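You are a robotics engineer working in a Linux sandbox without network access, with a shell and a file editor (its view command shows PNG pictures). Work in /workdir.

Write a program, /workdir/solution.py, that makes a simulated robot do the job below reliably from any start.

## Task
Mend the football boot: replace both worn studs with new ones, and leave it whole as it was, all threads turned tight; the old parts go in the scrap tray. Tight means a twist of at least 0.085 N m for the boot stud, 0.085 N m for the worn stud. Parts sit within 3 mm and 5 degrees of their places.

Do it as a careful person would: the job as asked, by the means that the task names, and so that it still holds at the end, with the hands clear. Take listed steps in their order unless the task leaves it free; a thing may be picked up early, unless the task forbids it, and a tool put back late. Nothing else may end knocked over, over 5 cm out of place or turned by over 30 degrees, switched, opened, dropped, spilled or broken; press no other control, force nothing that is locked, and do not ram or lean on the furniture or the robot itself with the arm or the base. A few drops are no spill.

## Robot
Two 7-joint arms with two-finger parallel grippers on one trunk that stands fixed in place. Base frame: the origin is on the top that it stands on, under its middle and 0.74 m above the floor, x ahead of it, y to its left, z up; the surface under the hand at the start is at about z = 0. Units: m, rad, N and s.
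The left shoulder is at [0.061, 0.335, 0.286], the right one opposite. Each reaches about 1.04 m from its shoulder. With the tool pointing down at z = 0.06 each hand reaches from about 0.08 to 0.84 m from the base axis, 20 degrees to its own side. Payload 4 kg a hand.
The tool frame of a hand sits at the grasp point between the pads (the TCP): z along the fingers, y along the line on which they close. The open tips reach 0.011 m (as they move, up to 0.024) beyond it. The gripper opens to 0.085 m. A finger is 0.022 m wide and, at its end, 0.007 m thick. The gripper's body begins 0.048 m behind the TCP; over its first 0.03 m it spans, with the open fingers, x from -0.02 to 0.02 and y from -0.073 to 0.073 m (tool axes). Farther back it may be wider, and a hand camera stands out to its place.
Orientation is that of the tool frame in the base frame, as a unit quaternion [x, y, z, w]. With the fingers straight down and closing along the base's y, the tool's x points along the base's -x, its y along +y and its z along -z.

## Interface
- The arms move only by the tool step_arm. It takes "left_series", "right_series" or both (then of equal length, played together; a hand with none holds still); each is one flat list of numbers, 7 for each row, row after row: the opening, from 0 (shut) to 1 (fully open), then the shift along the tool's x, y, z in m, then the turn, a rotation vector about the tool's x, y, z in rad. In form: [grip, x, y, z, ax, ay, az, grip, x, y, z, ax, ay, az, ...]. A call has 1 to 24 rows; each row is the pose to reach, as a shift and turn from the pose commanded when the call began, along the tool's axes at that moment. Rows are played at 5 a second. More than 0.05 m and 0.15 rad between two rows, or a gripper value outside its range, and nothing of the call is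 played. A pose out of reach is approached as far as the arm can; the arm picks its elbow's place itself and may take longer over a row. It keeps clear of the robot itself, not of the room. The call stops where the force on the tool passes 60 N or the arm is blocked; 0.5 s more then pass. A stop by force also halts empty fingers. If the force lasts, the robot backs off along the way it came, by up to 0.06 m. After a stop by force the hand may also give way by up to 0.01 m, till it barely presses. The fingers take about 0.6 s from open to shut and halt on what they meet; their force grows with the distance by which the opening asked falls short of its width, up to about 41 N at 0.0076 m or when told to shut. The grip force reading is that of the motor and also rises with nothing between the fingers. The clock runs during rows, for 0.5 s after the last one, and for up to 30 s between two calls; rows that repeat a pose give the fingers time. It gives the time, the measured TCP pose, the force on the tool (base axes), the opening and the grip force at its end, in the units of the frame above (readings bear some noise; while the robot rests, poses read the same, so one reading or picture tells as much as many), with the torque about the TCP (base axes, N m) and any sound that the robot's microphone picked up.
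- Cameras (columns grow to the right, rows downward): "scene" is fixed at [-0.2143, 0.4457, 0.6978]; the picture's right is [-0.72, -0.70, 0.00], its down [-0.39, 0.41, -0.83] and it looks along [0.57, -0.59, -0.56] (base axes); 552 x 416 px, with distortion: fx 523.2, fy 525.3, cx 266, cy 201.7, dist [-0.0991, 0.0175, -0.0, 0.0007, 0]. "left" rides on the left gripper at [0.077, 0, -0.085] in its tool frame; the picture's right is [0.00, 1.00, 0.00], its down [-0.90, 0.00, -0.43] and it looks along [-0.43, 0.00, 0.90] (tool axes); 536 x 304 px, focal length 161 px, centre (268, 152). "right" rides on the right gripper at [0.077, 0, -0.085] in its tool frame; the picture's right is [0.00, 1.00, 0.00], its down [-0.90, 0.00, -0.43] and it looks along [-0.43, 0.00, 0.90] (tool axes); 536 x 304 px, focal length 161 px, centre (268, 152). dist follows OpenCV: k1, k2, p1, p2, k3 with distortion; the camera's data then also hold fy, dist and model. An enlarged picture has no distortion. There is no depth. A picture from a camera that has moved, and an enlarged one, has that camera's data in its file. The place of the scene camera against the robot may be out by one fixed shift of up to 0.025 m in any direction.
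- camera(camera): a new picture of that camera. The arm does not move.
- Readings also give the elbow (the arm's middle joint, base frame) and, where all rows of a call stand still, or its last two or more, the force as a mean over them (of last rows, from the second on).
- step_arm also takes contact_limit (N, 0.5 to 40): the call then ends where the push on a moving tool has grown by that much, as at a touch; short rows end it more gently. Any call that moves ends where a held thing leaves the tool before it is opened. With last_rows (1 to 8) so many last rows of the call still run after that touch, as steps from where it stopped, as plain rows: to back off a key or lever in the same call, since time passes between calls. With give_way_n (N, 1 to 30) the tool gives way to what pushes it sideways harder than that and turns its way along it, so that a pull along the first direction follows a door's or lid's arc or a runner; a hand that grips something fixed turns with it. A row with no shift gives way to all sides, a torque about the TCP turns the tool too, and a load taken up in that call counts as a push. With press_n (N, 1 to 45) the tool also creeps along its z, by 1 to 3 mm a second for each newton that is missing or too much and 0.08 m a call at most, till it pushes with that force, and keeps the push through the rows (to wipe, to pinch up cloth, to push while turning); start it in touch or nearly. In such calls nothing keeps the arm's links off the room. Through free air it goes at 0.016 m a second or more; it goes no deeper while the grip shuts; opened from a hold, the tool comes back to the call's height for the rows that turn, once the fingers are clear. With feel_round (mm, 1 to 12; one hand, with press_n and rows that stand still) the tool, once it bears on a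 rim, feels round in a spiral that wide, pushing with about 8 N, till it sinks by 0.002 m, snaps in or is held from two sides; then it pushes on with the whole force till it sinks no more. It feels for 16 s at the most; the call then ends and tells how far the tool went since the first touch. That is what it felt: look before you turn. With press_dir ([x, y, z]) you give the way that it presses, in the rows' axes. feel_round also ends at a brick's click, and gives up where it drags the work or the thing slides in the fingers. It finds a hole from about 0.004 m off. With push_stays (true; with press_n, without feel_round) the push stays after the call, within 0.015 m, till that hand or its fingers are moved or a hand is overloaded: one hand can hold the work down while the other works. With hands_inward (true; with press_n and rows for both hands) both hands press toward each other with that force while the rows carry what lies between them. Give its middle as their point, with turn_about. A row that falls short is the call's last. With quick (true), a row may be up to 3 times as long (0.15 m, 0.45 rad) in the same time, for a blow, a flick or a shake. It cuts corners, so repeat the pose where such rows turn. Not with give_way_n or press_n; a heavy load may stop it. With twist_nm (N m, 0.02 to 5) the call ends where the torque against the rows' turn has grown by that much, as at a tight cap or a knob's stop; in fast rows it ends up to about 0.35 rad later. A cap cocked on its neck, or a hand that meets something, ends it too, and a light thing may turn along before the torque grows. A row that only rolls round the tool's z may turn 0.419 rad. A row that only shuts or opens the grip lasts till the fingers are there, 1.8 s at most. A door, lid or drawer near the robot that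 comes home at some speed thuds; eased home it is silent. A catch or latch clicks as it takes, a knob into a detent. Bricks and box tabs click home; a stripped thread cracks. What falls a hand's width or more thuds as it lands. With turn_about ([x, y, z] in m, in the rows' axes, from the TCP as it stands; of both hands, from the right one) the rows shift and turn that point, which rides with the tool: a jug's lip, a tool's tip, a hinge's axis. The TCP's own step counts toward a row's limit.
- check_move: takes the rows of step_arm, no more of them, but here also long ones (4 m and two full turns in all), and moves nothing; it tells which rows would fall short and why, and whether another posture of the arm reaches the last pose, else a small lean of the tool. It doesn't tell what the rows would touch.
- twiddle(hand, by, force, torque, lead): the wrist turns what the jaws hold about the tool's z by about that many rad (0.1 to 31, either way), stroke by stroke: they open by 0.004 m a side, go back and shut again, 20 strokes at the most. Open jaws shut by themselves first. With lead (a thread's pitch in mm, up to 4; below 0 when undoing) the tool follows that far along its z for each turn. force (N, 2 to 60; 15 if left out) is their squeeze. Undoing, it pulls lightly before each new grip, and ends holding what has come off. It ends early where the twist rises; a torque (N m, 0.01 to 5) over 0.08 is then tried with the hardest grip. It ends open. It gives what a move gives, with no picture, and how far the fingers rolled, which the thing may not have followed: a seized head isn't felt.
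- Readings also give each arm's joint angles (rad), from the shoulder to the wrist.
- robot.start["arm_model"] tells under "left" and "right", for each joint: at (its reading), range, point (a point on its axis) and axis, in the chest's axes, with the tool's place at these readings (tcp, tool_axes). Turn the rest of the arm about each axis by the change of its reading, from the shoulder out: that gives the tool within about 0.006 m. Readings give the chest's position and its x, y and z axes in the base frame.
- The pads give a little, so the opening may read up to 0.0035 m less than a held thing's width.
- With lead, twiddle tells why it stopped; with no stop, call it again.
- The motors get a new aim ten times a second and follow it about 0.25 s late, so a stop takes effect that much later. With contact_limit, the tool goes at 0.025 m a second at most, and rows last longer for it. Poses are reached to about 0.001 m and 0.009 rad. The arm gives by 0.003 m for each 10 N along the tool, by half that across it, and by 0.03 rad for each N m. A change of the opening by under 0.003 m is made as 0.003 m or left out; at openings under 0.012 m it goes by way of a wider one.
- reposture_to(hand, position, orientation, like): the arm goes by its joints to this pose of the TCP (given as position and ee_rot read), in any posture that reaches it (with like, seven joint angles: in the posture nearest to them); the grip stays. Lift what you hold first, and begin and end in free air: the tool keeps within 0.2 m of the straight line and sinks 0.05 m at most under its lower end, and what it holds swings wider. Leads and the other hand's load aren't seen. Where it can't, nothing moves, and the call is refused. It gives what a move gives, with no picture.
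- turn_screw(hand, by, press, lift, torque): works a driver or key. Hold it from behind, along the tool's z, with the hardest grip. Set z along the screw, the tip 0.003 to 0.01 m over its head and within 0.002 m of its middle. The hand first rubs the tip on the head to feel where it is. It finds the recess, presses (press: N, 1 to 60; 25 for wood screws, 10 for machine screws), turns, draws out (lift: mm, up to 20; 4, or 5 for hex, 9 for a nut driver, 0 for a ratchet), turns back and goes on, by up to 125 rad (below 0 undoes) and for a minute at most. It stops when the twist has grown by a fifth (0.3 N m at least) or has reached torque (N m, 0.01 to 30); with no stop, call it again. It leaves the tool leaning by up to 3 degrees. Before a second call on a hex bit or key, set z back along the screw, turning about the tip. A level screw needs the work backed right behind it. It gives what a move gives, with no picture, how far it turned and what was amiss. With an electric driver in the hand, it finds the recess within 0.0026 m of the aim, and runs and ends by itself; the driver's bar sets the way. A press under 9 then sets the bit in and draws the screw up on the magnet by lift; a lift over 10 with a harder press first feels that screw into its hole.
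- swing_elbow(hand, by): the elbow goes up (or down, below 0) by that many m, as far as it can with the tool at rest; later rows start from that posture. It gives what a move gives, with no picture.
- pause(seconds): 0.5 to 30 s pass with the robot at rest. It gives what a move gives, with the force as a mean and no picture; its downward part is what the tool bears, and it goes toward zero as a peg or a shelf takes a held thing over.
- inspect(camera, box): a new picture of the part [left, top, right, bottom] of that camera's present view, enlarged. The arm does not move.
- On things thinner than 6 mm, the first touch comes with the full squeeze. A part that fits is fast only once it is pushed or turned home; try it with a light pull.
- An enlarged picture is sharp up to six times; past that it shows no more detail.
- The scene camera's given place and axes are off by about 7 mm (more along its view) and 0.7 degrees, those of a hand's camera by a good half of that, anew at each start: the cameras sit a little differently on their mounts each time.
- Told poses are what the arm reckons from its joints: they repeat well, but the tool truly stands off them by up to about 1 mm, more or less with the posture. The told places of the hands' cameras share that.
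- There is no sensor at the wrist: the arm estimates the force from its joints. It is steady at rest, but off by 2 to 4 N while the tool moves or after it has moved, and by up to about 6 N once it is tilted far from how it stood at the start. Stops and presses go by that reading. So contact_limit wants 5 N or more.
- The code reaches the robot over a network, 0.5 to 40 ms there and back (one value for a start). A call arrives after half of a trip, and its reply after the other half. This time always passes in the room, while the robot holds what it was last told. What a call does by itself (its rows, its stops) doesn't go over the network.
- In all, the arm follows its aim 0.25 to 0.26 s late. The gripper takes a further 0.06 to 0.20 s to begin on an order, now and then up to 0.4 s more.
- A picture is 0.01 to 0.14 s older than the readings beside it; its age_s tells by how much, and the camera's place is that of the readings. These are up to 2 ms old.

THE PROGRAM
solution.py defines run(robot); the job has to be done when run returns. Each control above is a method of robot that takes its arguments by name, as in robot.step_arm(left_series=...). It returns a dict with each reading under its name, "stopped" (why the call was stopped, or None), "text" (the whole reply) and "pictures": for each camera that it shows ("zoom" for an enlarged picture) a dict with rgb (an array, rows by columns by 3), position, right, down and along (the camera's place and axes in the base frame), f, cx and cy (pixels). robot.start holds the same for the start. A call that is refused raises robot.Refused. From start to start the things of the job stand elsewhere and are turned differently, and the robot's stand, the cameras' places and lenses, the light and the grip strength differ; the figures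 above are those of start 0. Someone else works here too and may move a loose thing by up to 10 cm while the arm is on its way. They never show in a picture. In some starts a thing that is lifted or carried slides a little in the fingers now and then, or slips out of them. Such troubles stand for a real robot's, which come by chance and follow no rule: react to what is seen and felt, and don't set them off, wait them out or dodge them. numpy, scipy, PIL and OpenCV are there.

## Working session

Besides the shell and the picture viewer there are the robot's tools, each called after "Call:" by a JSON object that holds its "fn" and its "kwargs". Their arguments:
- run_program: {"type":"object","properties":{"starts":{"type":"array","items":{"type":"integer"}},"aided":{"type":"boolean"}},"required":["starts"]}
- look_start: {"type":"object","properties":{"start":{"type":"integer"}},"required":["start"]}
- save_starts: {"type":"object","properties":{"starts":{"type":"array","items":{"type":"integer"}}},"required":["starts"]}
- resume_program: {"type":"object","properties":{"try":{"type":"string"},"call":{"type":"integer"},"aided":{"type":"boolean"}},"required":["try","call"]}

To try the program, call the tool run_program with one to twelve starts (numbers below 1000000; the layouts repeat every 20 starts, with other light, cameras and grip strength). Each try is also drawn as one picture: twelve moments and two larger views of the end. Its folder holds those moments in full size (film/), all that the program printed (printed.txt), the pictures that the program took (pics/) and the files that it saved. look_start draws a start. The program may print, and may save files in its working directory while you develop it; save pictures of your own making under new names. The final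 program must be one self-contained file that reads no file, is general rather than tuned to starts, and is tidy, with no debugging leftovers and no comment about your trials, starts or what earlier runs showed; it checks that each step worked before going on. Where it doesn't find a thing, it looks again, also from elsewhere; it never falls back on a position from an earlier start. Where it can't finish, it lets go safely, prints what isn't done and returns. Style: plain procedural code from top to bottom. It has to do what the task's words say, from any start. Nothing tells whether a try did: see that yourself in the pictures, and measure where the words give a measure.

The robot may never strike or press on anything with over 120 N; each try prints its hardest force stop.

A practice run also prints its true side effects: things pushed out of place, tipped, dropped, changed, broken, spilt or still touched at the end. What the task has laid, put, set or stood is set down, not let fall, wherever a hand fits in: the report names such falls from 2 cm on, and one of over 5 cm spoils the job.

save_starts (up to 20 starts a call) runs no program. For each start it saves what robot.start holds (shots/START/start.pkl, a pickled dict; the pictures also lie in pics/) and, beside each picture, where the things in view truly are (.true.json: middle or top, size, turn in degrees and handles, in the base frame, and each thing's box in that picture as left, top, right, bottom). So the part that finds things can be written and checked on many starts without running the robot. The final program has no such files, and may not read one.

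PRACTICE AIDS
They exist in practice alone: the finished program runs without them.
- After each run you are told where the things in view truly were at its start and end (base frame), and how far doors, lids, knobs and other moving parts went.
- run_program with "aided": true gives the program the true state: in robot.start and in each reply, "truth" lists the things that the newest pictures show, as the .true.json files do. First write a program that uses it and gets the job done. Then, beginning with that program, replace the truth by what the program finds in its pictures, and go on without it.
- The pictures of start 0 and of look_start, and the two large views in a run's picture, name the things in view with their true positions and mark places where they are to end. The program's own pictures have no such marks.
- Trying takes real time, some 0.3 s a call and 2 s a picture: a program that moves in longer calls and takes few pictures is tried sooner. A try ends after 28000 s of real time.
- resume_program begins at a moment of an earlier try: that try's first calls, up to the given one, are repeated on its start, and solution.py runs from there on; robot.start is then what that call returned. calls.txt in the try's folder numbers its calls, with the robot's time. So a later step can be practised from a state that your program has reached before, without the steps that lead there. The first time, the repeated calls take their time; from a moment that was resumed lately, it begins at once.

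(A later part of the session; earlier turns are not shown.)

```bash
cd /workdir; sed -n 330,680p my/main.py
```

```text
    return None


# ---------------------------------------------------------------- seeing

def camera_pose(view):
    told = np.column_stack([view["right"], view["down"], view["along"]])
    mount = known["mount"]
    return view["position"] + told @ mount[:3], told @ Rotation.from_rotvec(mount[3:]).as_matrix()


def project(view, points):
    place, axes = camera_pose(view)
    seen = (points - place) @ axes
    return view["f"] * seen[..., :2] / np.maximum(seen[..., 2:], 1e-3) + [view["cx"] - 0.5, view["cy"] - 0.5]


def sample(view, image, points):
    return cv2.remap(image, np.float32(project(view, points)), None, cv2.INTER_LINEAR, borderValue=(np.nan,) * 4)


def level_grid(low, high, step, height):
    x, y = np.meshgrid(np.arange(low[0], high[0], step), np.arange(low[1], high[1], step), indexing="ij")
    return np.dstack([x, y, np.full_like(x, height)])


def tinted(tints, limits):
    return ((tints > limits[0]) & (tints < limits[1])).all(-1)


def with_tints(view):
    red, green, blue = np.log(cv2.GaussianBlur(np.float32(view["rgb"]), (0, 0), 0.7) + 4).transpose(2, 0, 1)
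    tints = np.dstack([red - green, blue - green, green])
    paint = (red - green < -0.06) & (blue - green < -0.15)
    usual = np.median(tints[paint] if paint.any() else tints.reshape(-1, 3), 0)
    usual[:2] = known.setdefault("paint", usual[:2].copy())
    return dict(view, tints=tints - usual)


def picture():
    return with_tints(known["robot"].camera(camera="right")["pictures"]["right"])


def close_up(point):
    """An enlarged picture round a point, or None if the camera does not face it."""
    start = known["robot"].start
    u, v = project(start["pictures"]["right"], (tool_pose(start) @ np.linalg.inv(tool_pose()) @ [*point, 1])[:3])
    height, width = start["pictures"]["right"]["rgb"].shape[:2]
    if not (8 < u < width - 8 and 8 < v < height - 8):
        return None
    left, top = int(np.clip(u - 53, 0, width - 106)), int(np.clip(v - 30, 0, height - 60))
    return with_tints(known["robot"].inspect(camera="right", box=[left, top, left + 106, top + 60])["pictures"]["zoom"])


def calibrate(views):
    """Finds how the camera sits on its mount from the outlines of the open fingers, which are dark in every view."""
    light = np.log(cv2.GaussianBlur(np.max([view["rgb"] for view in views], 0).mean(2, dtype=np.float32), (0, 0), 0.6) + 1)
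    rim = np.linspace([(0.009, 0.044, 0.0085), (0.005, 0.043, 0.011), (-0.011, 0.043, 0.003)],
                      [(0.009, 0.049, 0.0085), (-0.005, 0.043, 0.011), (-0.011, 0.043, -0.022)], 10)
    outward = np.array([(0.0004, 0, 0.0006), (0, -0.0007, 0), (0, -0.0007, 0)])
    tool = tool_pose()
    inner, outer = (np.concatenate([side, side * [1, -1, 1]]) @ tool[:3, :3].T + tool[:3, 3] for side in (rim - outward, rim + outward))

    def contrast(mount):
        known["mount"] = np.insert(mount, 3, [0, 0])
        return np.mean(sample(views[-1], light, inner) - sample(views[-1], light, outer))

    shifts = np.arange(-0.012, 0.0121, 0.001)
    rough = min(itertools.product(shifts, shifts, shifts[::3], [0]), key=contrast)
    contrast(minimize(contrast, rough, method="Powell", options={"direc": np.diag([0.001, 0.001, 0.001, 0.01])}).x)


def find_thing(views, name):
    """The place (x, y, heading) where the thing's outline best parts its tint from the bench's paint, or None."""
    solids, height, tint, _ = THINGS[name]
    grid = level_grid(*BENCH, 0.002, height)
    tints = np.array([sample(view, view["tints"], grid) for view in views])
    evidence = cv2.GaussianBlur(np.float32(np.where(tinted(tints, PAINT).any(0), -1, tinted(tints, tint).any(0))), (0, 0), 2)
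    size = 0.002 * int(max(np.hypot(abs(solid[0]) + solid[2], abs(solid[1]) + solid[3]) for solid in solids) / 0.002 + 8)
    patch = level_grid((-size, -size), (size + 0.001, size + 0.001), 0.002, 0)
    best, place = 0.7, None
    for heading in np.radians(np.arange(0, 360 if name == "boot" else 180, 1.5)):
        distance = np.min([outside(solid, (0, 0, heading), patch) for solid in solids], 0)
        inner, ring = distance <= 0, (distance > 0) & (distance < 0.012)
        score = cv2.filter2D(evidence, -1, np.float32(inner / inner.sum() - 0.5 * ring / ring.sum()), borderType=cv2.BORDER_CONSTANT)
        if score.max() > best:
            best, place = score.max(), np.array([*grid.reshape(-1, 3)[score.argmax(), :2], heading])
    return place


def on_thing(name, x, y, height):
    place = known["places"][name]
    return Rotation.from_euler("z", place[2]).apply([x, y, height]) + [place[0], place[1], 0]


def stud_edges(parts, eye):
    """Points and directions of the edges of a stud that show from the direction eye, all in the stud's axes."""
    lines = []
    for low, high, low_radius, high_radius, sides in parts:
        angle = np.arange(sides) * 2 * np.pi / sides
        ring = np.column_stack([np.cos(angle), np.sin(angle), np.zeros(sides)])
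        foot, top = ring * low_radius + low * UP, ring * high_radius + high * UP
        faces = np.cross(np.roll(foot, -1, 0) - foot, top - foot) @ eye > 0
        lengthwise = faces | np.roll(faces, 1) if sides == 6 else faces ^ np.roll(faces, 1)
        lines += zip(foot[lengthwise], top[lengthwise])
        for corners, end_shows in ((foot, eye[2] < 0), (top, eye[2] > 0)):
            if sides == 6 or abs(corners[0, 2]) > HEXAGON[1]:
                lines += zip(corners[faces | end_shows], np.roll(corners, -1, 0)[faces | end_shows])
    counts = [max(1, round(np.linalg.norm(b - a) / 0.0013)) for a, b in lines]
    points, directions = np.array([(a + (b - a) * (i + 0.5) / count, b - a) for (a, b), count in zip(lines, counts)
                                   for i in range(count)]).transpose(1, 0, 2)
    rays = points[:, None] + np.arange(0.001, 0.02, 0.001)[:, None] * eye
    radius = np.max([np.interp(rays[..., 2], part[:2], part[2:4], 0, 0) * np.cos(np.pi / part[4]) for part in parts], 0)
    shown = (np.hypot(rays[..., 0], rays[..., 1]) > radius - 0.0002).all(1)
    return points[shown], directions[shown]


def fit_stud(view, kind, near, attitudes, axis):
    """The pose of a stud, level with the point near, whose edges best follow those in the view, and how well (0 to 1).

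    Poses along the expected axis are favoured.
    """
    eye = camera_pose(view)[0] - near
    for step, spread in ((0.001, 0.01), (0.0003, 0.0016)):
        blur = max(0.8, 0.5 * step * view["f"] / np.linalg.norm(eye))
        down, across = np.gradient(cv2.GaussianBlur(view["tints"] * np.float32([1.5, 2.5, 1]), (0, 0), blur) * blur, axis=(0, 1))
        field = np.dstack([(across ** 2 - down ** 2).sum(2), (2 * across * down).sum(2)])
        field /= (across ** 2 + down ** 2).sum(2, keepdims=True) + 0.02 ** 2
        middles = level_grid(near[:2] - spread, near[:2] + spread, step, near[2]).reshape(-1, 3)
        scores = []
        for axes in attitudes:
            points, directions = (part @ axes.T for part in stud_edges(STUD_PARTS[kind], eye @ axes / np.linalg.norm(eye)))
            du, dv = (project(view, near + points + 0.1 * directions) - project(view, near + points)).T
            wanted = np.column_stack([dv ** 2 - du ** 2, -2 * du * dv]) / (du ** 2 + dv ** 2 + 1e-9)[:, None]
            scores.append((np.nan_to_num(sample(view, field, middles[:, None] + points)) * wanted).sum(2).mean(1))
        scores = scores + np.where(attitudes[:, :, 2] @ axis > 0.9, 0.08, -0.05 * abs(attitudes[:, 2, 2]))[:, None]
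        attitude, middle = np.unravel_index(scores.argmax(), scores.shape)
        near, axes = middles[middle], attitudes[attitude]
        attitudes = Rotation.from_euler("z", np.arange(-8, 9, 2)[:, None], degrees=True).as_matrix() @ axes
    return pose_of(near, axes), scores.max()


def likeness(tints, kind):
    """How well these tints suit a stud of this kind, from 0 to 1."""
    return np.exp(-((tints[..., :2] - STUD_TINTS[kind]) ** 2).sum(-1) / 0.2 ** 2)


def likeness_at(view, point, kind):
    tints = sample(view, view["tints"], point + level_grid((-0.004, -0.004), (0.0041, 0.0041), 0.001, 0.004))
    return np.nan_to_num(likeness(tints, kind)).mean()


def stud_in(view, point, kind, axis):
    """The pose of a stud of this kind that shows in the view at about this point, or None."""
    upright = point[2] >= SEATED
    attitudes = combinations(np.radians(np.arange(0, 60 if upright else 360, 10)), [-np.pi / 2] if upright else LEANS)
    stud, score = fit_stud(view, kind, point, stud_at(point, *attitudes)[:, :3, :3], axis)
    # Bright faces mirror the bench, so a clear outline needs less of the right tint.
    return stud if score > 0.42 and likeness_at(view, stud[:3, 3], kind) > (0.45 if score < 0.55 else 0.22) else None


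def stud_near(point, kind, axis=(0, 0, 0)):
    """Looks closely for a stud of this kind at about this point, expected along this axis; gives its pose, or None."""
    view = close_up(point)
    return view and stud_in(view, point, kind, axis)


def refine_mount(socket, kind):
    """Views the stud in a socket from three sides, near and far, and corrects the camera's mount till the views agree."""
    headings, stations = np.radians(np.arange(0, 360, 20)), ((0, 0.2), (0, 0.05), (np.pi / 2, 0.05), (np.pi, 0.05), (np.pi, 0.2))
    paths = np.stack([tool_at(socket + lift * UP, FINGERTIP, headings + turn, 0) for turn, lift in stations], 1)
    best = go_to_best(paths, None, least_room=0.01)
    sightings, mount = [], known["mount"]
    for pose in paths[best] if best is not None else []:
        move(pose, 0.04)
        view = close_up(socket)
        stud = view and stud_in(view, socket, kind, UP)
        if stud is not None:
            sightings.append((view, project(view, stud[:3, 3]), np.linalg.norm(view["position"] - socket) / view["f"]))

    def misfit(change):
        known["mount"] = mount + [*change[:2], 0, *change[2:4], 0]
        errors = [(project(view, socket + [*change[4:], 0]) - pixel) * scale for view, pixel, scale in sightings]
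        return np.concatenate([*errors, change * [0.1, 0.1, 0.02, 0.02, 0.01, 0.01]])

    misfit(least_squares(lambda change: 1000 * misfit(change / 1000), np.zeros(6), loss="soft_l1").x / 1000)


def stud_spots(view, kind, highest):
    """Points where something small and tinted like a stud rests on the bench or on a top up to highest, the plainest first."""
    grid = level_grid(*BENCH, 0.002, LYING)
    for name, place in known["places"].items():
        for solid in THINGS[name][0] + THINGS[name][3]:
            if solid[6] < highest and name != "chart":
                grid[..., 2] = np.maximum(grid[..., 2], (outside(solid, place, grid) < 0) * solid[6] + LYING)
    tints = np.nan_to_num(sample(view, view["tints"], grid))
    around = (cv2.medianBlur(np.uint8(np.clip(tints * 80 + 128, 0, 255)), 21) - 128.0) / 80
    tints = cv2.GaussianBlur(tints, (0, 0), 1.5)
    plain = cv2.GaussianBlur(np.linalg.norm((tints - around) * [1, 2, 0.3], axis=2) * likeness(tints, kind), (0, 0), 1.5)
    peaks = (plain == cv2.dilate(plain, np.ones((7, 7)))) & (plain > 0.08)
    spots = grid[peaks][np.argsort(-plain[peaks])]
    fixed = known["sockets"] + [on_thing("boot", x, y, 0.024) for x, y in BOLTS]
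    return [spot for spot in spots if in_sight(camera_pose(view)[0], spot) and not behind_fingers(spot) and not near_any(spot, fixed)]


def near_any(point, others):
    return any(np.linalg.norm(point - other) < 0.012 for other in others)


def note_studs(view, kind, highest=0.025):
    """Adds the loose studs of this kind that show from here to the known ones."""
    for spot in stud_spots(view, kind, highest)[:5]:
        middles = [stud[:3, 3] for stud in known["loose"][kind]]
        stud = None if near_any(spot, middles) else stud_near(spot, kind)
        if stud is not None and not near_any(stud[:3, 3], middles):
            known["loose"][kind].append(stud)


def note_things(views, names):
    for name in names:
        place = find_thing(views, name)
        if place is not None:
            known["places"][name] = place


def survey(lookouts, kind=None, highest=0.025):
    """Looks over the bench from all round and notes where the things stand and where studs of this kind lie."""
    if kind:
        known["loose"][kind] = []
    views = []
    for point, heading, tilt in lookouts:
        if go_to_best(tool_at(point, np.zeros(3), np.radians([[heading]]), np.radians(tilt)), None) is not None:
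            set_gap(SHUT if holding() else WIDE)
            views.append(picture())
            if kind:
                note_studs(views[-1], kind, highest)
    if not views:
        raise Stuck("the arm finds no way to look over the bench")
    if "mount" not in known:
        calibrate(views)
    note_things(views, ("tray", "holder", "chart") if known["sockets"] else THINGS)
    return views


def in_tray(stud):
    return outside(TRAY[0], known["places"]["tray"], stud[:3, 3]) < 0


def scrapped():
    return sum(map(in_tray, known["loose"]["worn"]))


def tray_stays(view):
    """Whether the view shows the tray where it was last seen; else its new place is found."""
    place = find_thing([view], "tray")
    if place is not None and np.linalg.norm(place[:2] - known["places"]["tray"][:2]) < 0.012:
        return True
    survey(LOOKOUTS, "worn")
    return False


# ---------------------------------------------------------------- handling

def pointing(stud):
    """The heading of a loose stud's pin."""
    return np.arctan2(-stud[0, 1], stud[1, 1])


def in_line(held):
    """Whether a stud with this pose in the tool points its pin along the fingers, as it must to be fitted."""
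    return held[..., 2, 2] < -np.cos(np.radians(17))


def lowest_tip(poses):
    return (poses[..., 2, :] @ TIP_CORNERS.T).min(-1)


def grasps(stud, kind):
    """Tool poses that take a loose stud well past its middle, and how much room (m) each is worth."""
    turn, tilt, edge = combinations(np.radians(np.arange(0, 360, 10)), np.radians(np.arange(-50, 51, 5)), np.linspace(0.004, 0.018, 8))
    fitting = in_line(np.linalg.inv(tool_at(0, np.zeros(3), pointing(stud) + turn, tilt)) @ stud)
    across, askew, sloping = abs(np.sin(turn)), abs(np.sin(2 * turn)), abs(np.sin(tilt))
    depth = np.minimum(np.where(fitting, 0.003, 0.005 + 0.002 * across), (LYING - 0.001 - edge * sloping) / np.cos(tilt))
    offset = FINGERTIP - np.column_stack([np.where(tilt > 0, 1, -1) * (0.011 - edge), -0.0023 * np.sin(turn), depth])
    poses = tool_at(stud[:3, 3], offset, pointing(stud) + turn, tilt)
    wish = depth - 0.004 * across - 0.006 * askew - 0.002 * sloping - (0.2 + 0.4 * across) * abs(edge - 0.011)
    if kind == "new":
        propping = stud_at(LYING * UP, 0, PROPPED) @ np.linalg.inv(stud) @ poses
        wish += np.where(fitting, 0.03 - 0.02 * np.arccos(np.clip(-poses[:, :3, 2] @ stud[:3, 2], -1, 1)),
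                         0.012 * propping[:, 2, 2] ** 4 * (lowest_tip(propping) > 0) * (across < 0.4))
    wish -= 0.012 * (depth < 0.0029 + 0.006 * askew * sloping * ~fitting)
    return poses[depth > 0.0029], wish[depth > 0.0029]


def follow(grasp, stud, kind):
    """Looks at the stud again; gives the grasp moved along with it (None if it lies otherwise) and its pose (None if it is gone)."""
    seen = stud_near(stud[:3, 3], kind, stud[:3, 2]) if in_sight((tool_pose() @ [*CAMERA, 1])[:3], stud[:3, 3]) else stud
    if seen is None or seen[:3, 2] @ stud[:3, 2] < 0.9:
        return None, seen
    turn = wrapped(pointing(seen) - pointing(stud))
    turn *= abs(turn) > 0.08 and abs(stud[2, 2]) < 0.9
    return stud_at(seen[:3, 3], turn) @ np.linalg.inv(stud_at(stud[:3, 3], 0)) @ grasp, seen


def pinch(grasp, stud):
    """Brings the open fingers round a stud and shuts them; keeps them shut and notes the hold only if it is a sound one."""
    if not move(backed(raised(grasp, 0.002), 0.004), 0.003, contact_limit=8):
        move(raised(grasp, -0.0005), 0.001, contact_limit=6)
    tool = tool_pose()
    if np.linalg.norm(tool[:3, 3] - grasp[:3, 3]) > 0.002:
        return
    set_gap(SHUT)
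    if not holding() or tool_pose()[2, 3] - tool[2, 3] > 0.002:
        return set_gap(AJAR)
    # The pads have turned the stud to lie along them or, where they stay wide apart, across.
    held = np.linalg.inv(tool) @ stud
    axis = held[:3, 2] * ([0, 1, 0] if read("finger_gap") > 0.0205 else [1, 0, 1])
    turn = Rotation.align_vectors([axis + 1e-9], [held[:3, 2]])[0].as_matrix()
    known["held"] = pose_of(held[:3, 3] * [1, 0, 1], turn @ held[:3, :3])


def take(stud, kind):
    """Tries to take a loose stud, along its axis if it can. Gives its pose if it is seen to lie there still, or None."""
    set_gap(AJAR)
    known["loose"][kind] = [other for other in known["loose"][kind] if not near_any(stud[:3, 3], [other[:3, 3]])]
    poses, wish = grasps(stud, kind)
    seen = in_sight((backed(poses, STAND_OFF[0]) @ [*CAMERA, 1])[:, :3], stud[:3, 3])
    failed = sum((abs(poses - pose) * [1, 1, 1, 20]).max((1, 2)) < 0.2 for pose in known["failed"])
    best = go_to_best(approach(poses), stud[:3, 3], wish + 0.006 * seen - 0.005 * failed, -0.004)
    grasp, stud = (None, stud) if best is None else follow(poses[best], stud, kind)
    if grasp is None:
        return stud
    space = rate(approach(np.array([grasp, poses[best]])), stud[:3, 3])[0]
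    if space[0] < min(0.004, space[1] - 0.0015):
        return stud
    if space[0] > 0.005 and abs(grasp[:3, 1] @ stud[:3, 2]) > 0.4:
        set_gap(AJAR + 0.005)
    move(backed(grasp, STAND_OFF[0]))
    if not move(backed(grasp, 0.03), contact_limit=10):
        closer, stud = follow(grasp, stud, kind)
        if closer is not None:
            grasp = closer
            pinch(grasp, stud)
    back_off(grasp)
    if holding() or stud is None:
        return None
    known["failed"].append(grasp)
    return follow(grasp, stud, kind)[1]


def openness(spots):
```

```bash
cd /workdir; sed -n 680,1000p my/main.py
```

```text
def openness(spots):
    """The room that the hand has at each of these spots, in the better tenth of its attitudes."""
    spot, heading, tilt = combinations(spots, np.radians(np.arange(0, 360, 20)), np.radians([-35, -20, -8, 8, 20, 35]))
    space = np.clip(rate(tool_at(spot, FINGERTIP, heading, tilt)[:, None], spots[0])[0], 0, 0.02)
    return np.sort(space.reshape(len(spots), -1))[:, -11:].mean(1)


def drag(stud):
    """Rakes a stud that is hard to take towards the open with the shut fingertips; tells whether there was room for that."""
    set_gap(SHUT)
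    middle, length, bearings = stud[:3, 3], 0.045, np.radians(np.arange(0, 360, 15))
    ways = np.column_stack([np.cos(bearings), np.sin(bearings), 0 * bearings])
    gains = openness(middle + length * ways) - openness([middle])
    clear = distance_to_things(middle + np.linspace(0.2, 1.1, 6)[:, None, None] * length * ways, middle[2] - 0.007, middle).min(0) > 0.011
    useful = np.flatnonzero(clear & (gains > 0.002))
    if not len(useful):
        return False
    choice, askew, side, tilt = combinations(useful, np.radians(np.arange(-180, 180, 20)), (1, -1), np.radians([5, 15, 25, 35, 50, 65]))
    way = ways[choice]
    behind = 0.007 + 0.009 * (way @ stud[:3, 2]) ** 2 + np.hypot(0.011 * np.cos(askew) * np.cos(tilt), 0.008 * np.sin(askew))
    tips = middle + np.outer(0.012 + 0.011 * np.sin(tilt), UP) - behind[:, None] * way
    starts = tool_at(tips, FINGERTIP, bearings[choice] + askew + (side > 0) * np.pi, side * tilt)
    paths = np.concatenate([approach(starts), shifted(starts, length * way - 0.008 * UP)[:, None]], 1)
    best = go_to_best(paths, middle, gains[choice] - 0.008 * abs(askew) * (0.3 + tilt) - 0.01 * abs(tilt - 0.4), -0.001, SHUT)
    if best is None:
        return False
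    if not move(raised(starts[best], 0.002), 0.005, contact_limit=8):
        move(raised(starts[best], -0.012), 0.001, contact_limit=6)
        down, along = np.array([-UP, length * way[best]]) @ starts[best, :3, :3]
        play([(*along * max(0, row - 3) / 20, 0, 0, 0) for row in range(24)], press_n=5, press_dir=down.tolist())
    back_off(raised(tool_pose(), 0.005))
    return True


def back_off(pose):
    """Draws the hand back along the fingers to the start of its approach to pose."""
    short = max(0, (pose[:3, 3] - tool_pose()[:3, 3]) @ pose[:3, 2])
    move(backed(raised(pose, 0.003), short + 0.004))
    for _ in range(3):
        if not move(backed(pose, STAND_OFF[0]), contact_limit=20):
            break


def set_down(pose):
    """From the start of the approach to pose, lowers the stud till it touches, lets go if it is down, and backs off."""
    if not move(raised(pose, 0.008), 0.005, contact_limit=10):
        move(raised(pose, -0.012), 0.001, contact_limit=6)
    if tool_pose()[2, 3] < pose[2, 3] + 0.012:
        set_gap(AJAR)
    back_off(pose)


def lay_in_the_open():
    """Lays the held stud where there is room to take it again, propped on its pin if the hold allows; gives its intended pose."""
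    spots = level_grid((0.14, -0.42), (0.49, 0.31), 0.03, LYING).reshape(-1, 3)
    spot, heading, side = combinations(spots[distance_to_things(spots, 0) > 0.04], np.radians(np.arange(0, 360, 20)), (1, -1))
    ways = [backed(tool_at(spot, FINGERTIP, heading + turn + (side < 0) * np.pi, side * tilt), back)
            for turn, tilt, back in ((0, 0.44, 0.1), (-0.15, 0.35, 0.04), (0, 0.44, 0), (0.15, 0.5, 0.04))]
    space = np.minimum(rate(np.stack(ways, 1), spot[0])[0], 0.015)
    choice, lean = combinations(np.flatnonzero(space > space.max() - 0.01), [PROPPED, 0, np.radians(30), np.radians(60)])
    studs = stud_at(spot[choice], heading[choice], lean)
    poses = studs @ np.linalg.inv(known["held"])
    way = np.linalg.norm(spot[choice] - tool_pose()[:3, 3], axis=1)
    used = sum(np.linalg.norm(spot[choice] - earlier, axis=1) < 0.08 for earlier in known["laid"])
    wish = space[choice] - 0.01 * way - 0.002 * used - 0.03 * lean + 15 * np.minimum(lowest_tip(poses), 0)
    for _ in range(3):
        best = go_to_best(approach(poses), spot[0], wish, 0.005)
        if best is None:
            break
        if holding():
            set_down(poses[best])
        if not holding():
            known["laid"].append(studs[best, :3, 3])
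            return studs[best]
        wish -= 0.05 * (np.linalg.norm(spot[choice] - spot[choice[best]], axis=1) < 0.08)
    raise Stuck("there is no room on the bench to lay a stud down")


def secure(stud, kind):
    """Takes a loose stud, and tells whether it did. A new one is laid down and taken again till it is held in line."""
    misses = 0
    for _ in range(12):
        stud = take(stud, kind)
        misses = 0 if holding() else misses + 1
        if holding():
            if kind == "worn" or in_line(known["held"]):
                return True
            laid = lay_in_the_open()
            stud = stud_near(laid[:3, 3], kind, laid[:3, 2])
        if stud is None or misses == 6 or misses == 3 and drag(stud):
            break
    return False


def fetch(kind):
    """Finds a loose stud of this kind and takes it, a worn one only if the tray lacks one; tells whether it holds one."""
    for lookouts, highest in ((LOOKOUTS, 0.025), (OTHER_LOOKOUTS, 0.025), (LOOKOUTS, 0.12), (OTHER_LOOKOUTS, 0.12)) * 3:
        survey(lookouts, kind, highest)
        if kind == "worn" and scrapped() >= known["removed"]:
            return False
        studs = [stud for stud in known["loose"][kind] if kind == "new" or not in_tray(stud)]
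        for stud in sorted(studs, key=lambda stud: -distance_to_things(stud[:3, 3], 0, stud[:3, 3])):
            if secure(stud, kind):
                return True
    raise Stuck(f"no loose {kind} stud can be found and taken")


def hover_over(socket):
    """Brings the open fingers over a socket, pointing down."""
    set_gap(AJAR)
    grips = tool_at(socket, FINGERTIP, np.radians(np.arange(0, 360, 15)), 0)
    if go_to_best(np.stack([raised(grips, lift) for lift in (0.048, 0.02, -0.002)], 1), socket) is None:
        raise Stuck("the hand cannot get over a socket of the boot")


def worn_stud_in(socket):
    """Looks for a worn stud in a socket, from a second side if need be; gives its pose, or None."""
    hover_over(socket)
    stud = stud_near(socket, "worn", UP)
    if stud is None:
        roll(2 if read("joint angles")[6] > 0 else -2)
        stud = stud_near(socket, "worn", UP)
    return stud


def lower_round(socket, height):
    """From over a socket, lowers the open fingers round the stud in it, whose hexagon is at this height."""
    middle, heading = np.array([*socket[:2], height]), np.arctan2(*tool_pose()[1::-1, 0])
    grip = tool_at(middle, FINGERTIP - 0.0025 * UP, heading, 0)
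    move(raised(grip, 0.02))
    move(raised(grip, 0.003), 0.004, contact_limit=8)
    move(grip, 0.001, contact_limit=8)
    known["held"] = np.linalg.inv(tool_pose()) @ stud_at(middle, heading, -np.pi / 2)


def stroke(way, **how):
    """Gives the stud between the open fingers half a turn in (way 1) or out (-1); gives why that ended early, and the turn.

    The hand first rolls back so that the wrist works in the middle of its range; at its ends the elbow would swing down.
    """
    stopped = roll(round((read("joint angles")[6] - 1.4 * way) / (np.pi / 3)))
    if stopped:
        return stopped, 0
    reply = act("twiddle", hand="right", by=way * np.pi, lead=way * PITCH_MM, **how)
    return reply["stopped"] or "", reply["fingers rolled"]


def unscrew(socket):
    """From over a socket, turns the stud out of it and lifts it off; tells whether it is in the hand."""
    lower_round(socket, SEATED)
    for _ in range(MOST_STROKES):
        stopped, _ = stroke(-1, force=45)
        if stopped:
            break
    if "come off" in stopped:
        known["gap"] = SHUT
    move(raised(tool_pose(), 0.05), 0.004, contact_limit=15)
    return holding()


def scrap():
    """Sets the held stud down in the tray and looks what lies there."""
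    for _ in range(4):
        spots = [on_thing("tray", x, y, 0.013) for x in (-0.024, 0.024) for y in (0, -0.012, 0.012)]
        spot, heading, tilt = combinations(spots, np.radians(np.arange(0, 360, 30)), np.radians([0, 20, -20, 40]))
        poses = tool_at(spot, known["held"][:3, 3], heading, tilt)
        best = go_to_best(approach(poses), None, -0.005 * abs(tilt) + np.minimum(distance_to_things(spot, 0.005), 0.03))
        if holding() and tray_stays(picture()) and best is not None:
            set_down(poses[best])
        if not holding():
            view = picture()
            if tray_stays(view):
                note_studs(view, "worn")
            return
    raise Stuck("the hand cannot get to the scrap tray")


def discard(socket):
    """Takes the worn stud out of a socket and into the tray; tells whether that socket held one."""
    stud = worn_stud_in(socket)
    if stud is None:
        return False
    socket[:2] = stud[:2, 3]
    known["removed"] += 1
    for _ in range(5):
        held = fetch("worn") if stud is None else unscrew(socket)
        if held:
            scrap()
        if scrapped() >= known["removed"]:
            return True
        stud = worn_stud_in(socket)
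    raise Stuck("a worn stud does not get into the tray")


def start_thread(socket):
    """Sets the held stud into a socket and turns it; tells whether a pull shows its thread caught, and lets go only then."""
    middle, headings, turn = np.array([*socket[:2], STARTED]), np.radians(np.arange(0, 360, 10)), np.radians(50)

    def seat(heading, shift=0):
        return stud_at(middle + shift, heading, -np.pi / 2) @ np.linalg.inv(known["held"])

    best = go_to_best(np.stack([seat(headings, 0.04 * UP), seat(headings), seat(headings - turn / 2), seat(headings - turn)], 1), middle)
    if best is None:
        raise Stuck("the hand cannot bring a new stud to its socket")
    heading, caught = headings[best], False
    for ahead, aside in ((0, 0), (0.003, 0), (-0.003, 0), (0, 0.003), (0, -0.003), (0.006, 0), (-0.006, 0)):
        if caught or not holding():
            break
        shift = Rotation.from_euler("z", heading).apply([ahead, aside, 0])
        move(seat(heading, shift + 0.009 * UP), 0.005, contact_limit=8)
        move(seat(heading, shift + 0.005 * UP))
        move(seat(heading, shift - 0.008 * UP), 0.001, contact_limit=7)
        down = -tool_pose()[2, :3]
        rows = [(0, 0, 0, *down * turn * max(0, row - 2) / 8) for row in range(11)]
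        play(rows, turn_about=known["held"][:3, 3].tolist(), press_n=6, press_dir=down.tolist())
        pressed = tool_pose()
        move(raised(pressed, 0.009), 0.001, contact_limit=8)
        caught = tool_pose()[2, 3] - pressed[2, 3] < 0.002
    set_gap(AJAR if caught else SHUT)
    move(raised(tool_pose(), 0.04))
    return caught


def tighten(socket):
    """Turns a started stud till it twice withstands the torque; tells whether it did so after going in by its whole thread."""
    hover_over(socket)
    lower_round(socket, STARTED)
    turned, firm = 0, 0
    for _ in range(MOST_STROKES):
        stopped, rolled = stroke(1, force=15, torque=TIGHT_NM)
        turned += rolled
        firm = 0 if "torque" not in stopped else firm + 1 if rolled < 0.5 else 1
        if firm == 2 or stopped and not firm:
            break
    move(raised(tool_pose(), 0.05))
    return firm == 2 and turned > LEAST_THREAD


def renew(socket):
    """Screws a new stud into an empty socket; one that does not take is laid down and tried afresh."""
    for _ in range(5):
        fetch("new")
        if start_thread(socket):
            if tighten(socket):
                return
            unscrew(socket)
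        if holding():
            lay_in_the_open()
    raise Stuck("a new stud does not take in its socket")


def mend():
    swing(np.append(PARKING, read("joint angles")[6]))
    known["hand"] = "right"
    move(raised(tool_pose(), max(0, 0.38 - tool_pose()[2, 3])))
    for lookouts in (LOOKOUTS, OTHER_LOOKOUTS, LOOKOUTS):
        views = survey(lookouts)
        if {"boot", "tray"} <= set(known["places"]):
            break
    else:
        raise Stuck("the boot and the scrap tray cannot be found")
    worn_first = sorted(SOCKETS, key=lambda socket: -sum(likeness_at(view, on_thing("boot", *socket, SEATED), "worn") for view in views))
    known["sockets"] = [on_thing("boot", *socket, SEATED) for socket in worn_first]
    refine_mount(known["sockets"][0], "worn")
    note_things(views, THINGS)
    known["sockets"] = [on_thing("boot", *socket, SEATED) for socket in worn_first]
    empty = []
    for socket in known["sockets"]:
        if len(empty) < WORN_STUDS and discard(socket):
            empty.append(socket)
    for socket in empty:
        renew(socket)
        known["fitted"] += 1
    if len(empty) < WORN_STUDS:
        raise Stuck("a worn stud cannot be found on the boot")


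def run(robot):
    known.clear()
    known.update(robot=robot, hand="left", reading=robot.start, gap=WIDE, places={}, sockets=[],
                 loose={"new": [], "worn": []}, failed=[], laid=[], removed=0, fitted=0)
    try:
        mend()
    except (Stuck, robot.Refused) as trouble:
        print(f"Not done, as {trouble}: {WORN_STUDS - scrapped()} worn stud(s) not seen in the tray, {WORN_STUDS - known['fitted']} new not fitted.")
    try:
        if holding():
            lay_in_the_open()
        move(raised(tool_pose(), 0.1), contact_limit=15)
    except (Stuck, robot.Refused) as trouble:
        print("The hand is not clear:", trouble)
```

```bash
cd /workdir; cat my/tail.py; cat my/lg.sh; my/lg.sh 036_start97 150 230 all | cut -c1-260
```

```text
# ================================================================ dev
import time as _time, pickle as _pickle, traceback as _tb, os as _os
np.set_printoptions(precision=4, suppress=True, linewidth=200)
_D = {"n": 0, "t": 0, "truth": [], "depth": 0}
def _log(*a):
    with open("log.txt", "a") as f:
        print("%3d %4.0f" % (_D["n"], _D["t"]), " " * _D["depth"], *a, file=f)
def _short(x):
    if isinstance(x, np.ndarray) and x.shape == (4, 4):
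        return "P(%s h%.0f l%.0f)" % (" ".join("%.1f" % v for v in x[:3, 3] * 1000), np.degrees(pointing(x)), np.degrees(np.arcsin(np.clip(-x[2, 2], -1, 1))))
    if isinstance(x, np.ndarray) and x.size <= 7:
        return "[" + " ".join("%.4f" % v for v in x.ravel()) + "]"
    if isinstance(x, (tuple, list)) and len(x) < 3:
        return "(" + ",".join(_short(v) for v in x) + ")"
    if isinstance(x, (float, np.floating)):
        return "%.3f" % x
    if isinstance(x, (str, bool, int, np.integer, np.bool_)) or x is None:
        return str(x)
    return "."
class _Proxy:
    def __init__(self, robot):
        self._r, self.start, self.Refused = robot, robot.start, robot.Refused
    def __getattr__(self, name):
        def call(**kw):
            try:
                r = getattr(self._r, name)(**kw)
            except self.Refused as e:
                _log("REFUSED", name, str(e)[:60], np.round(read("joint angles"), 2), "->", np.round(kw.get("like", 0), 2)); raise
            _D["n"] += 1
            if r.get("truth"): _D["truth"] = r["truth"]
            if "right_position" in r:
                _D["t"] = r["time"]
                _log("-", name[:6], " ".join("%.1f" % (v * 1000) for v in r[known["hand"]+"_position"]), "g%.1f" % (r[known["hand"]+"_finger_gap"] * 1000), "F", r[known["hand"]+"_force"],
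                     r.get("fingers rolled", ""), "el%.2f" % r["right_elbow"][2] if name == "twiddle" else "", "OFF %s %s" % (np.round(kw["like"], 2), np.round(read("joint angles", r), 2)) if "like" in kw and abs(read("joint angles", r) - kw["like"]).max() > 0.15 else "", (r["stopped"] or "")[:110], *[f"{k}={v}" for k, v in r.items() if "sound" in k or "heard" in k])
            if r.get("pictures") and _os.environ.get("KEEP", "1"):
                _pickle.dump((r["pictures"], known["reading"], known.get("mount"), r.get("truth")), open("p%03d.pkl" % _D["n"], "wb"))
            return r
        return call
def _truth_near(p):
    T = _D["truth"]; T = T["things"] if isinstance(T, dict) else T
    c = [t for t in T if "centre" in t and "stud" in t["name"] and np.linalg.norm(np.array(t["centre"]) - p) < 0.02]
    return " ".join("TRUE %s %s y%s t%s" % (t["name"][:4], t["centre"], t.get("yaw"), t.get("tilt")) for t in c)
def _wrap(name, enter=True):
    f = globals()[name]
    def g(*a, **k):
        if enter:
            _log(">", name, *map(_short, a))
            _pickle.dump({k_: v for k_, v in known.items() if k_ != "robot"}, open("k%03d_%s.pkl" % (_D["n"], name), "wb"))
        _D["depth"] += 1; t0 = _time.time()
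        try:
            r = f(*a, **k)
        finally:
            _D["depth"] -= 1
        extra = ""
        if name == "fit_stud": extra = _truth_near(r[0][:3, 3]) + " like %.2f %.2f" % tuple(likeness_at(a[0], r[0][:3, 3], q) for q in ("new", "worn"))
        if name == "go_to_best" and r is not None: extra = "of %d room %.0f tool %s q %s" % (len(a[0]), rate(a[0][r:r + 1], a[1])[0][0] * 1000, _short(a[0][r, -1]), np.round(read("joint angles"), 1))
        if name == "pinch" and holding(): extra = "held " + _short(known["held"])
        if name in ("survey", "refine_mount"): extra = " ".join("%s %s" % (n, _short(p)) for n, p in known["places"].items()) + " mount " + _short(known["mount"]) + " loose " + " ".join(_short(s) for v in known["loose"].values() for s in v)
        _log("<", name, *([] if enter else map(_short, a[1:3])), "=", _short(r), extra)
        return r
    globals()[name] = g
for _n in ("survey", "take", "lay_in_the_open", "fetch", "worn_stud_in", "unscrew", "scrap", "discard", "start_thread", "tighten", "renew", "refine_mount", "pinch", "drag"): _wrap(_n)
for _n in ("fit_stud", "go_to_best"): _wrap(_n, False)
_run = run
def run(robot):
    _pickle.dump(robot.start, open("start.pkl", "wb"))
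    try:
        _run(_Proxy(robot))
    except Exception:
        _log(_tb.format_exc()); raise
#!/bin/bash
# lg.sh run from to [all]
if [ -z "$4" ]; then F="grep -v -e step_a -e repost -e 'go_to_best None' -e twiddl"; else F="grep -v 'go_to_best None'"; fi
awk -v a=$2 -v b=$3 '$1>=a && $1<=b' /workdir/runs/$1/log.txt | eval $F | grep -v "fit_stud.*)  like" | sed -e 's/the force on the tool changed.*/TOUCH/' -e 's/(right hand)//' -e 's/= \. boot.*loose/loose/' -e 's/  */ /g' | cut -c1-${W:-190}
150 576 - step_a 359.4 -318.7 124.4 g27.6 F [-2.2, -0.3, -1.9] 
151 579 - step_a 352.5 -308.5 56.9 g27.6 F [0.2, 2.3, -3.5] 
152 579 < fit_stud new [0.3494 -0.3016 0.0080] = (P(349.3 -301.4 8.0 h-62 l-0),0.694) TRUE boot [0.349, -0.3, 0.008] y-152.0 t90 like 0.69 0.04
152 579 > pinch P(350.5 -303.4 26.9 h120 l80) P(349.3 -301.4 8.0 h-62 l-0)
153 582 - step_a 350.5 -303.4 32.8 g27.6 F [-1.3, 0.9, -2.7] 
154 584 - step_a 351.0 -303.9 26.3 g27.6 F [-1.0, 1.7, -2.1] 
155 585 - step_a 351.0 -303.9 26.4 g18.5 F [-0.8, 1.3, -1.6] 
155 585 < pinch = None held P(0.3 0.0 18.5 h180 l-10)
156 586 - step_a 351.1 -303.6 33.9 g18.5 F [-0.6, 2.1, -3.9] 
157 590 - step_a 358.7 -318.8 125.5 g18.5 F [-0.6, 1.4, -3.6] 
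157 590 < take = None 
157 590 > lay_in_the_open
158 593 - repost 413.9 -380.9 125.0 g18.5 F [-0.4, 0.9, -0.3] 
158 593 < go_to_best [0.1400 -0.4200 0.0080] . = 2281 of 2788 room 40 tool P(410.6 -363.0 26.3 h100 l80) q [-0.3 0.4 0. 2. -0.2 0.8 -0.9]
159 597 - step_a 411.4 -362.8 36.0 g18.5 F [-1.2, -0.5, 4.9] 
160 599 - step_a 411.8 -363.0 36.1 g18.5 F [-0.7, 0.5, 1.0] stopped in row 5 : TOUCH
161 600 - step_a 410.3 -362.4 36.5 g27.6 F [-0.6, 0.8, 1.8] 
162 601 - step_a 410.3 -364.8 42.2 g27.6 F [-1.3, 2.1, -2.2] 
163 605 - step_a 414.7 -380.9 124.9 g27.6 F [-0.9, 2.9, -1.7] 
163 605 < lay_in_the_open = P(410.0 -360.0 8.0 h-80 l-0) 
164 605 < fit_stud new [0.4100 -0.3600 0.0080] = (P(409.6 -357.8 8.0 h-84 l12),0.636) TRUE boot [0.411, -0.356, 0.008] y-175.0 t102 like 0.42 0.07
164 605 > take P(409.6 -357.8 8.0 h-84 l12) new
165 609 - repost 411.2 -369.2 126.5 g27.6 F [0.1, 3.7, -1.4] 
165 609 < go_to_best [0.4096 -0.3578 0.0080] . = 40 of 3456 room 41 tool P(409.9 -360.4 26.8 h96 l85) q [-0.2 0.4 0. 2.1 -0.1 0.7 -1.2]
166 609 < fit_stud new [0.4096 -0.3578 0.0080] = (P(409.5 -357.9 8.0 h-82 l12),0.574) TRUE boot [0.411, -0.356, 0.008] y-175.0 t102 like 0.55 0.07
167 610 - step_a 410.3 -369.4 126.3 g27.6 F [0.4, 3.8, -0.4] 
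168 614 - step_a 410.3 -362.5 57.2 g27.6 F [-1.6, 2.3, -1.3] 
169 614 < fit_stud new [0.4095 -0.3579 0.0080] = (P(409.4 -357.7 8.0 h-82 l12),0.574) TRUE boot [0.411, -0.356, 0.008] y-175.0 t102 like 0.50 0.06
169 614 > pinch P(409.7 -360.3 26.8 h96 l85) P(409.4 -357.7 8.0 h-82 l12)
170 617 - step_a 411.1 -361.1 36.5 g27.6 F [-0.2, 1.8, 1.7] stopped in row 9 : TOUCH
170 617 < pinch = None 
171 618 - step_a 407.7 -361.5 42.8 g27.6 F [-2.1, 2.3, -1.2] 
172 621 - step_a 410.1 -368.5 127.2 g27.6 F [0.4, 1.2, -0.1] 
173 621 < fit_stud new [0.4094 -0.3577 0.0080] = (P(409.9 -357.8 8.0 h-82 l12),0.585) TRUE boot [0.411, -0.356, 0.008] y-175.0 t102 like 0.54 0.07
173 621 < take = P(409.9 -357.8 8.0 h-82 l12) 
173 621 > take P(409.9 -357.8 8.0 h-82 l12) new
174 626 - repost 407.9 -340.4 126.1 g27.6 F [-0.7, 0.8, -0.9] 
174 626 < go_to_best [0.4099 -0.3578 0.0080] . = 59 of 3456 room 40 tool P(408.7 -349.3 26.3 h98 l85) q [ 0. 0.4 -0. 2.1 0.1 0.7 -1.6]
175 626 < fit_stud new [0.4099 -0.3578 0.0080] = (P(409.8 -358.3 8.0 h-86 l12),0.643) TRUE boot [0.411, -0.356, 0.008] y-175.0 t102 like 0.59 0.11
176 627 - step_a 407.1 -341.3 126.0 g27.6 F [-0.6, 0.4, -0.5] 
177 630 - step_a 407.7 -347.5 55.8 g27.6 F [-2.1, 1.3, -3.0] 
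178 630 < fit_stud new [0.4098 -0.3583 0.0080] = (P(410.0 -358.1 8.0 h-86 l12),0.579) TRUE boot [0.411, -0.356, 0.008] y-175.0 t102 like 0.59 0.10
178 630 > pinch P(408.8 -349.6 26.3 h98 l85) P(410.0 -358.1 8.0 h-86 l12)
179 634 - step_a 410.5 -348.7 36.8 g27.6 F [0.9, 0.5, 1.0] stopped in row 8 : TOUCH
179 634 < pinch = None 
180 634 - step_a 407.1 -348.1 42.7 g27.6 F [-0.9, 1.3, -0.9] 
181 638 - step_a 408.4 -340.5 126.4 g27.6 F [0.5, 1.3, -1.1] 
182 638 < fit_stud new [0.4100 -0.3581 0.0080] = (P(409.5 -358.6 8.0 h-86 l12),0.650) TRUE boot [0.411, -0.356, 0.008] y-175.0 t102 like 0.61 0.11
182 638 < take = P(409.5 -358.6 8.0 h-86 l12) 
182 638 > take P(409.5 -358.6 8.0 h-86 l12) new
183 642 - repost 408.3 -343.2 125.8 g27.6 F [-0.1, 2.2, -2.2] 
183 642 < go_to_best [0.4095 -0.3586 0.0080] . = 61 of 3456 room 41 tool P(409.6 -360.2 27.6 h94 l80) q [ 0.1 0.4 0. 2.1 0.3 0.7 -1.8]
184 642 < fit_stud new [0.4095 -0.3586 0.0080] = (P(409.1 -358.7 8.0 h-86 l12),0.639) TRUE boot [0.411, -0.356, 0.008] y-175.0 t102 like 0.66 0.10
185 643 - step_a 408.4 -343.2 126.1 g27.6 F [0.0, 2.3, -2.0] 
186 647 - step_a 408.1 -354.5 56.6 g27.6 F [-1.9, 0.8, -0.5] 
187 647 < fit_stud new [0.4091 -0.3587 0.0080] = (P(410.0 -358.5 8.0 h-84 l12),0.629) TRUE boot [0.411, -0.356, 0.008] y-175.0 t102 like 0.60 0.09
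187 647 > pinch P(410.1 -360.1 27.6 h94 l80) P(410.0 -358.5 8.0 h-84 l12)
188 650 - step_a 411.4 -359.5 37.1 g27.6 F [-1.7, 1.9, 7.0] 
189 651 - step_a 410.3 -360.1 36.7 g27.6 F [-1.5, 1.5, 2.7] stopped in row 4 : TOUCH
189 651 < pinch = None 
190 652 - step_a 410.3 -357.3 42.9 g27.6 F [-4.2, 2.7, -0.1] 
191 656 - step_a 409.1 -342.9 126.6 g27.6 F [-1.8, -0.7, -1.5] 
192 656 < fit_stud new [0.4100 -0.3585 0.0080] = (P(409.3 -358.6 8.0 h-84 l12),0.651) TRUE boot [0.411, -0.356, 0.008] y-175.0 t102 like 0.64 0.09
192 656 < take = P(409.3 -358.6 8.0 h-84 l12) 
192 656 > drag P(409.3 -358.6 8.0 h-84 l12)
193 658 - step_a 409.0 -343.1 126.1 g0.0 F [-1.2, -0.6, -1.0] 
193 658 < drag = False 
193 658 > take P(409.3 -358.6 8.0 h-84 l12) new
194 660 - step_a 409.1 -343.1 126.2 g28.0 F [-1.2, -0.5, -1.1] 
195 664 - repost 404.1 -312.7 117.9 g28.0 F [-1.7, -0.4, -1.2] 
195 664 < go_to_best [0.4093 -0.3586 0.0080] . = 81 of 3456 room 29 tool P(408.9 -355.1 27.4 h96 l65) q [ 0.4 0.5 0. 2.1 0.6 0.8 -2.3]
196 664 < fit_stud new [0.4093 -0.3586 0.0080] = (P(408.9 -357.7 8.0 h-86 l-0),0.581) TRUE boot [0.411, -0.356, 0.008] y-175.0 t102 like 0.80 0.10
197 665 - step_a 404.4 -312.3 117.9 g28.0 F [-2.3, -0.1, -2.3] 
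198 668 - step_a 406.9 -341.9 54.7 g28.0 F [-1.1, -0.2, -2.0] 
199 668 < fit_stud new [0.4089 -0.3577 0.0080] = (P(410.1 -358.8 8.0 h-86 l12),0.676) TRUE boot [0.411, -0.356, 0.008] y-175.0 t102 like 0.68 0.09
199 668 > pinch P(409.7 -355.3 27.4 h96 l65) P(410.1 -358.8 8.0 h-86 l12)
200 672 - step_a 409.9 -351.6 37.4 g28.0 F [-0.6, -0.8, -0.3] stopped in row 9 : TOUCH
200 672 < pinch = None 
201 672 - step_a 409.2 -349.4 43.8 g28.0 F [-1.4, 0.5, -1.1] 
202 676 - step_a 404.5 -313.2 117.9 g28.0 F [0.7, 1.9, -0.8] 
203 676 < fit_stud new [0.4101 -0.3588 0.0080] = (P(409.6 -357.6 8.0 h-88 l-0),0.604) TRUE boot [0.411, -0.356, 0.008] y-175.0 t102 like 0.79 0.10
203 676 < take = P(409.6 -357.6 8.0 h-88 l-0) 
203 676 > take P(409.6 -357.6 8.0 h-88 l-0) new
204 680 - repost 408.8 -306.9 118.1 g28.0 F [0.7, 2.0, -1.0] 
204 680 < go_to_best [0.4096 -0.3576 0.0080] . = 83 of 3456 room 20 tool P(409.3 -349.7 27.4 h92 l65) q [ 0.4 0.5 0. 2. 0.5 0.8 -2.4]
205 680 < fit_stud new [0.4096 -0.3576 0.0080] = (P(409.8 -358.0 8.0 h-82 l-0),0.557) TRUE boot [0.411, -0.356, 0.008] y-175.0 t102 like 0.78 0.10
206 681 - step_a 402.2 -308.8 117.8 g28.0 F [-1.0, -0.4, -0.6] 
207 684 - step_a 406.1 -337.2 55.0 g28.0 F [-2.6, 1.0, -2.7] 
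208 684 < fit_stud new [0.4098 -0.3580 0.0080] = (P(409.7 -358.5 8.0 h-86 l12),0.661) TRUE boot [0.411, -0.356, 0.008] y-175.0 t102 like 0.69 0.10
208 684 > pinch P(408.6 -350.6 27.4 h98 l65) P(409.7 -358.5 8.0 h-86 l12)
209 688 - step_a 408.7 -346.3 36.9 g28.0 F [-1.4, -0.5, 0.2] stopped in row 9 : TOUCH
209 688 < pinch = None 
210 688 - step_a 407.5 -345.1 43.3 g28.0 F [-1.6, -0.7, -0.6] 
211 692 - step_a 402.9 -308.5 118.7 g28.0 F [0.3, -1.0, -2.1] 
212 692 < fit_stud new [0.4097 -0.3585 0.0080] = (P(409.3 -358.3 8.0 h-82 l-0),0.576) TRUE boot [0.411, -0.356, 0.008] y-175.0 t102 like 0.78 0.10
212 692 < take = P(409.3 -358.3 8.0 h-82 l-0) 
212 692 > take P(409.3 -358.3 8.0 h-82 l-0) new
213 706 - repost 436.3 -316.7 340.9 g28.0 F [0.7, 1.2, -0.5] 
214 708 - repost 404.6 -324.9 122.9 g28.0 F [1.4, 0.8, -0.3] 
214 708 < go_to_best [0.4093 -0.3583 0.0080] . = 1754 of 3456 room 18 tool P(408.2 -350.2 27.0 h-82 l75) q [0.3 0.4 0. 2.1 0.4 0.7 1.2]
215 708 < fit_stud new [0.4093 -0.3583 0.0080] = (P(409.5 -358.8 8.0 h-86 l12),0.637) TRUE boot [0.411, -0.356, 0.008] y-175.0 t102 like 0.74 0.10
216 709 - step_a 404.9 -324.8 124.9 g28.0 F [0.7, 1.0, -0.5] 
217 713 - step_a 407.0 -342.3 55.6 g28.0 F [-1.2, 2.3, -1.2] 
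218 713 < fit_stud new [0.4095 -0.3588 0.0080] = (P(409.4 -359.3 8.0 h-86 l12),0.700) TRUE boot [0.411, -0.356, 0.008] y-175.0 t102 like 0.79 0.09
218 713 > pinch P(408.3 -351.2 27.0 h-82 l75) P(409.4 -359.3 8.0 h-86 l12)
219 716 - step_a 408.0 -349.5 36.5 g28.0 F [-0.3, 2.4, -0.9] stopped in row 9 : TOUCH
219 716 < pinch = None 
220 717 - step_a 407.3 -347.6 43.5 g28.0 F [-0.3, 1.1, -1.6] 
221 721 - step_a 404.4 -325.1 123.7 g28.0 F [0.0, 1.0, -1.7] 
222 721 < fit_stud new [0.4094 -0.3593 0.0080] = (P(409.9 -358.8 8.0 h-86 l12),0.631) TRUE boot [0.411, -0.356, 0.008] y-175.0 t102 like 0.74 0.10
222 721 < take = P(409.9 -358.8 8.0 h-86 l12) 
222 721 > survey . new 0.025
223 724 - repost 199.8 -200.0 320.5 g28.0 F [0.5, -0.1, 0.4] 
224 726 - step_a 199.9 -199.9 320.5 g85.1 F [0.6, -0.1, 0.4] 
226 726 < fit_stud new [0.4100 -0.3580 0.0080] = (P(411.2 -356.1 8.0 h-2 l-54),0.453) TRUE boot [0.411, -0.356, 0.008] y-175.0 t102 like 0.87 0.03
229 731 - repost 254.1 -7.1 362.3 g85.1 F [-0.9, 1.0, -1.3] 
230 733 - repost 270.1 180.2 319.5 g85.1 F [-0.3, 3.2, -0.1] 
```

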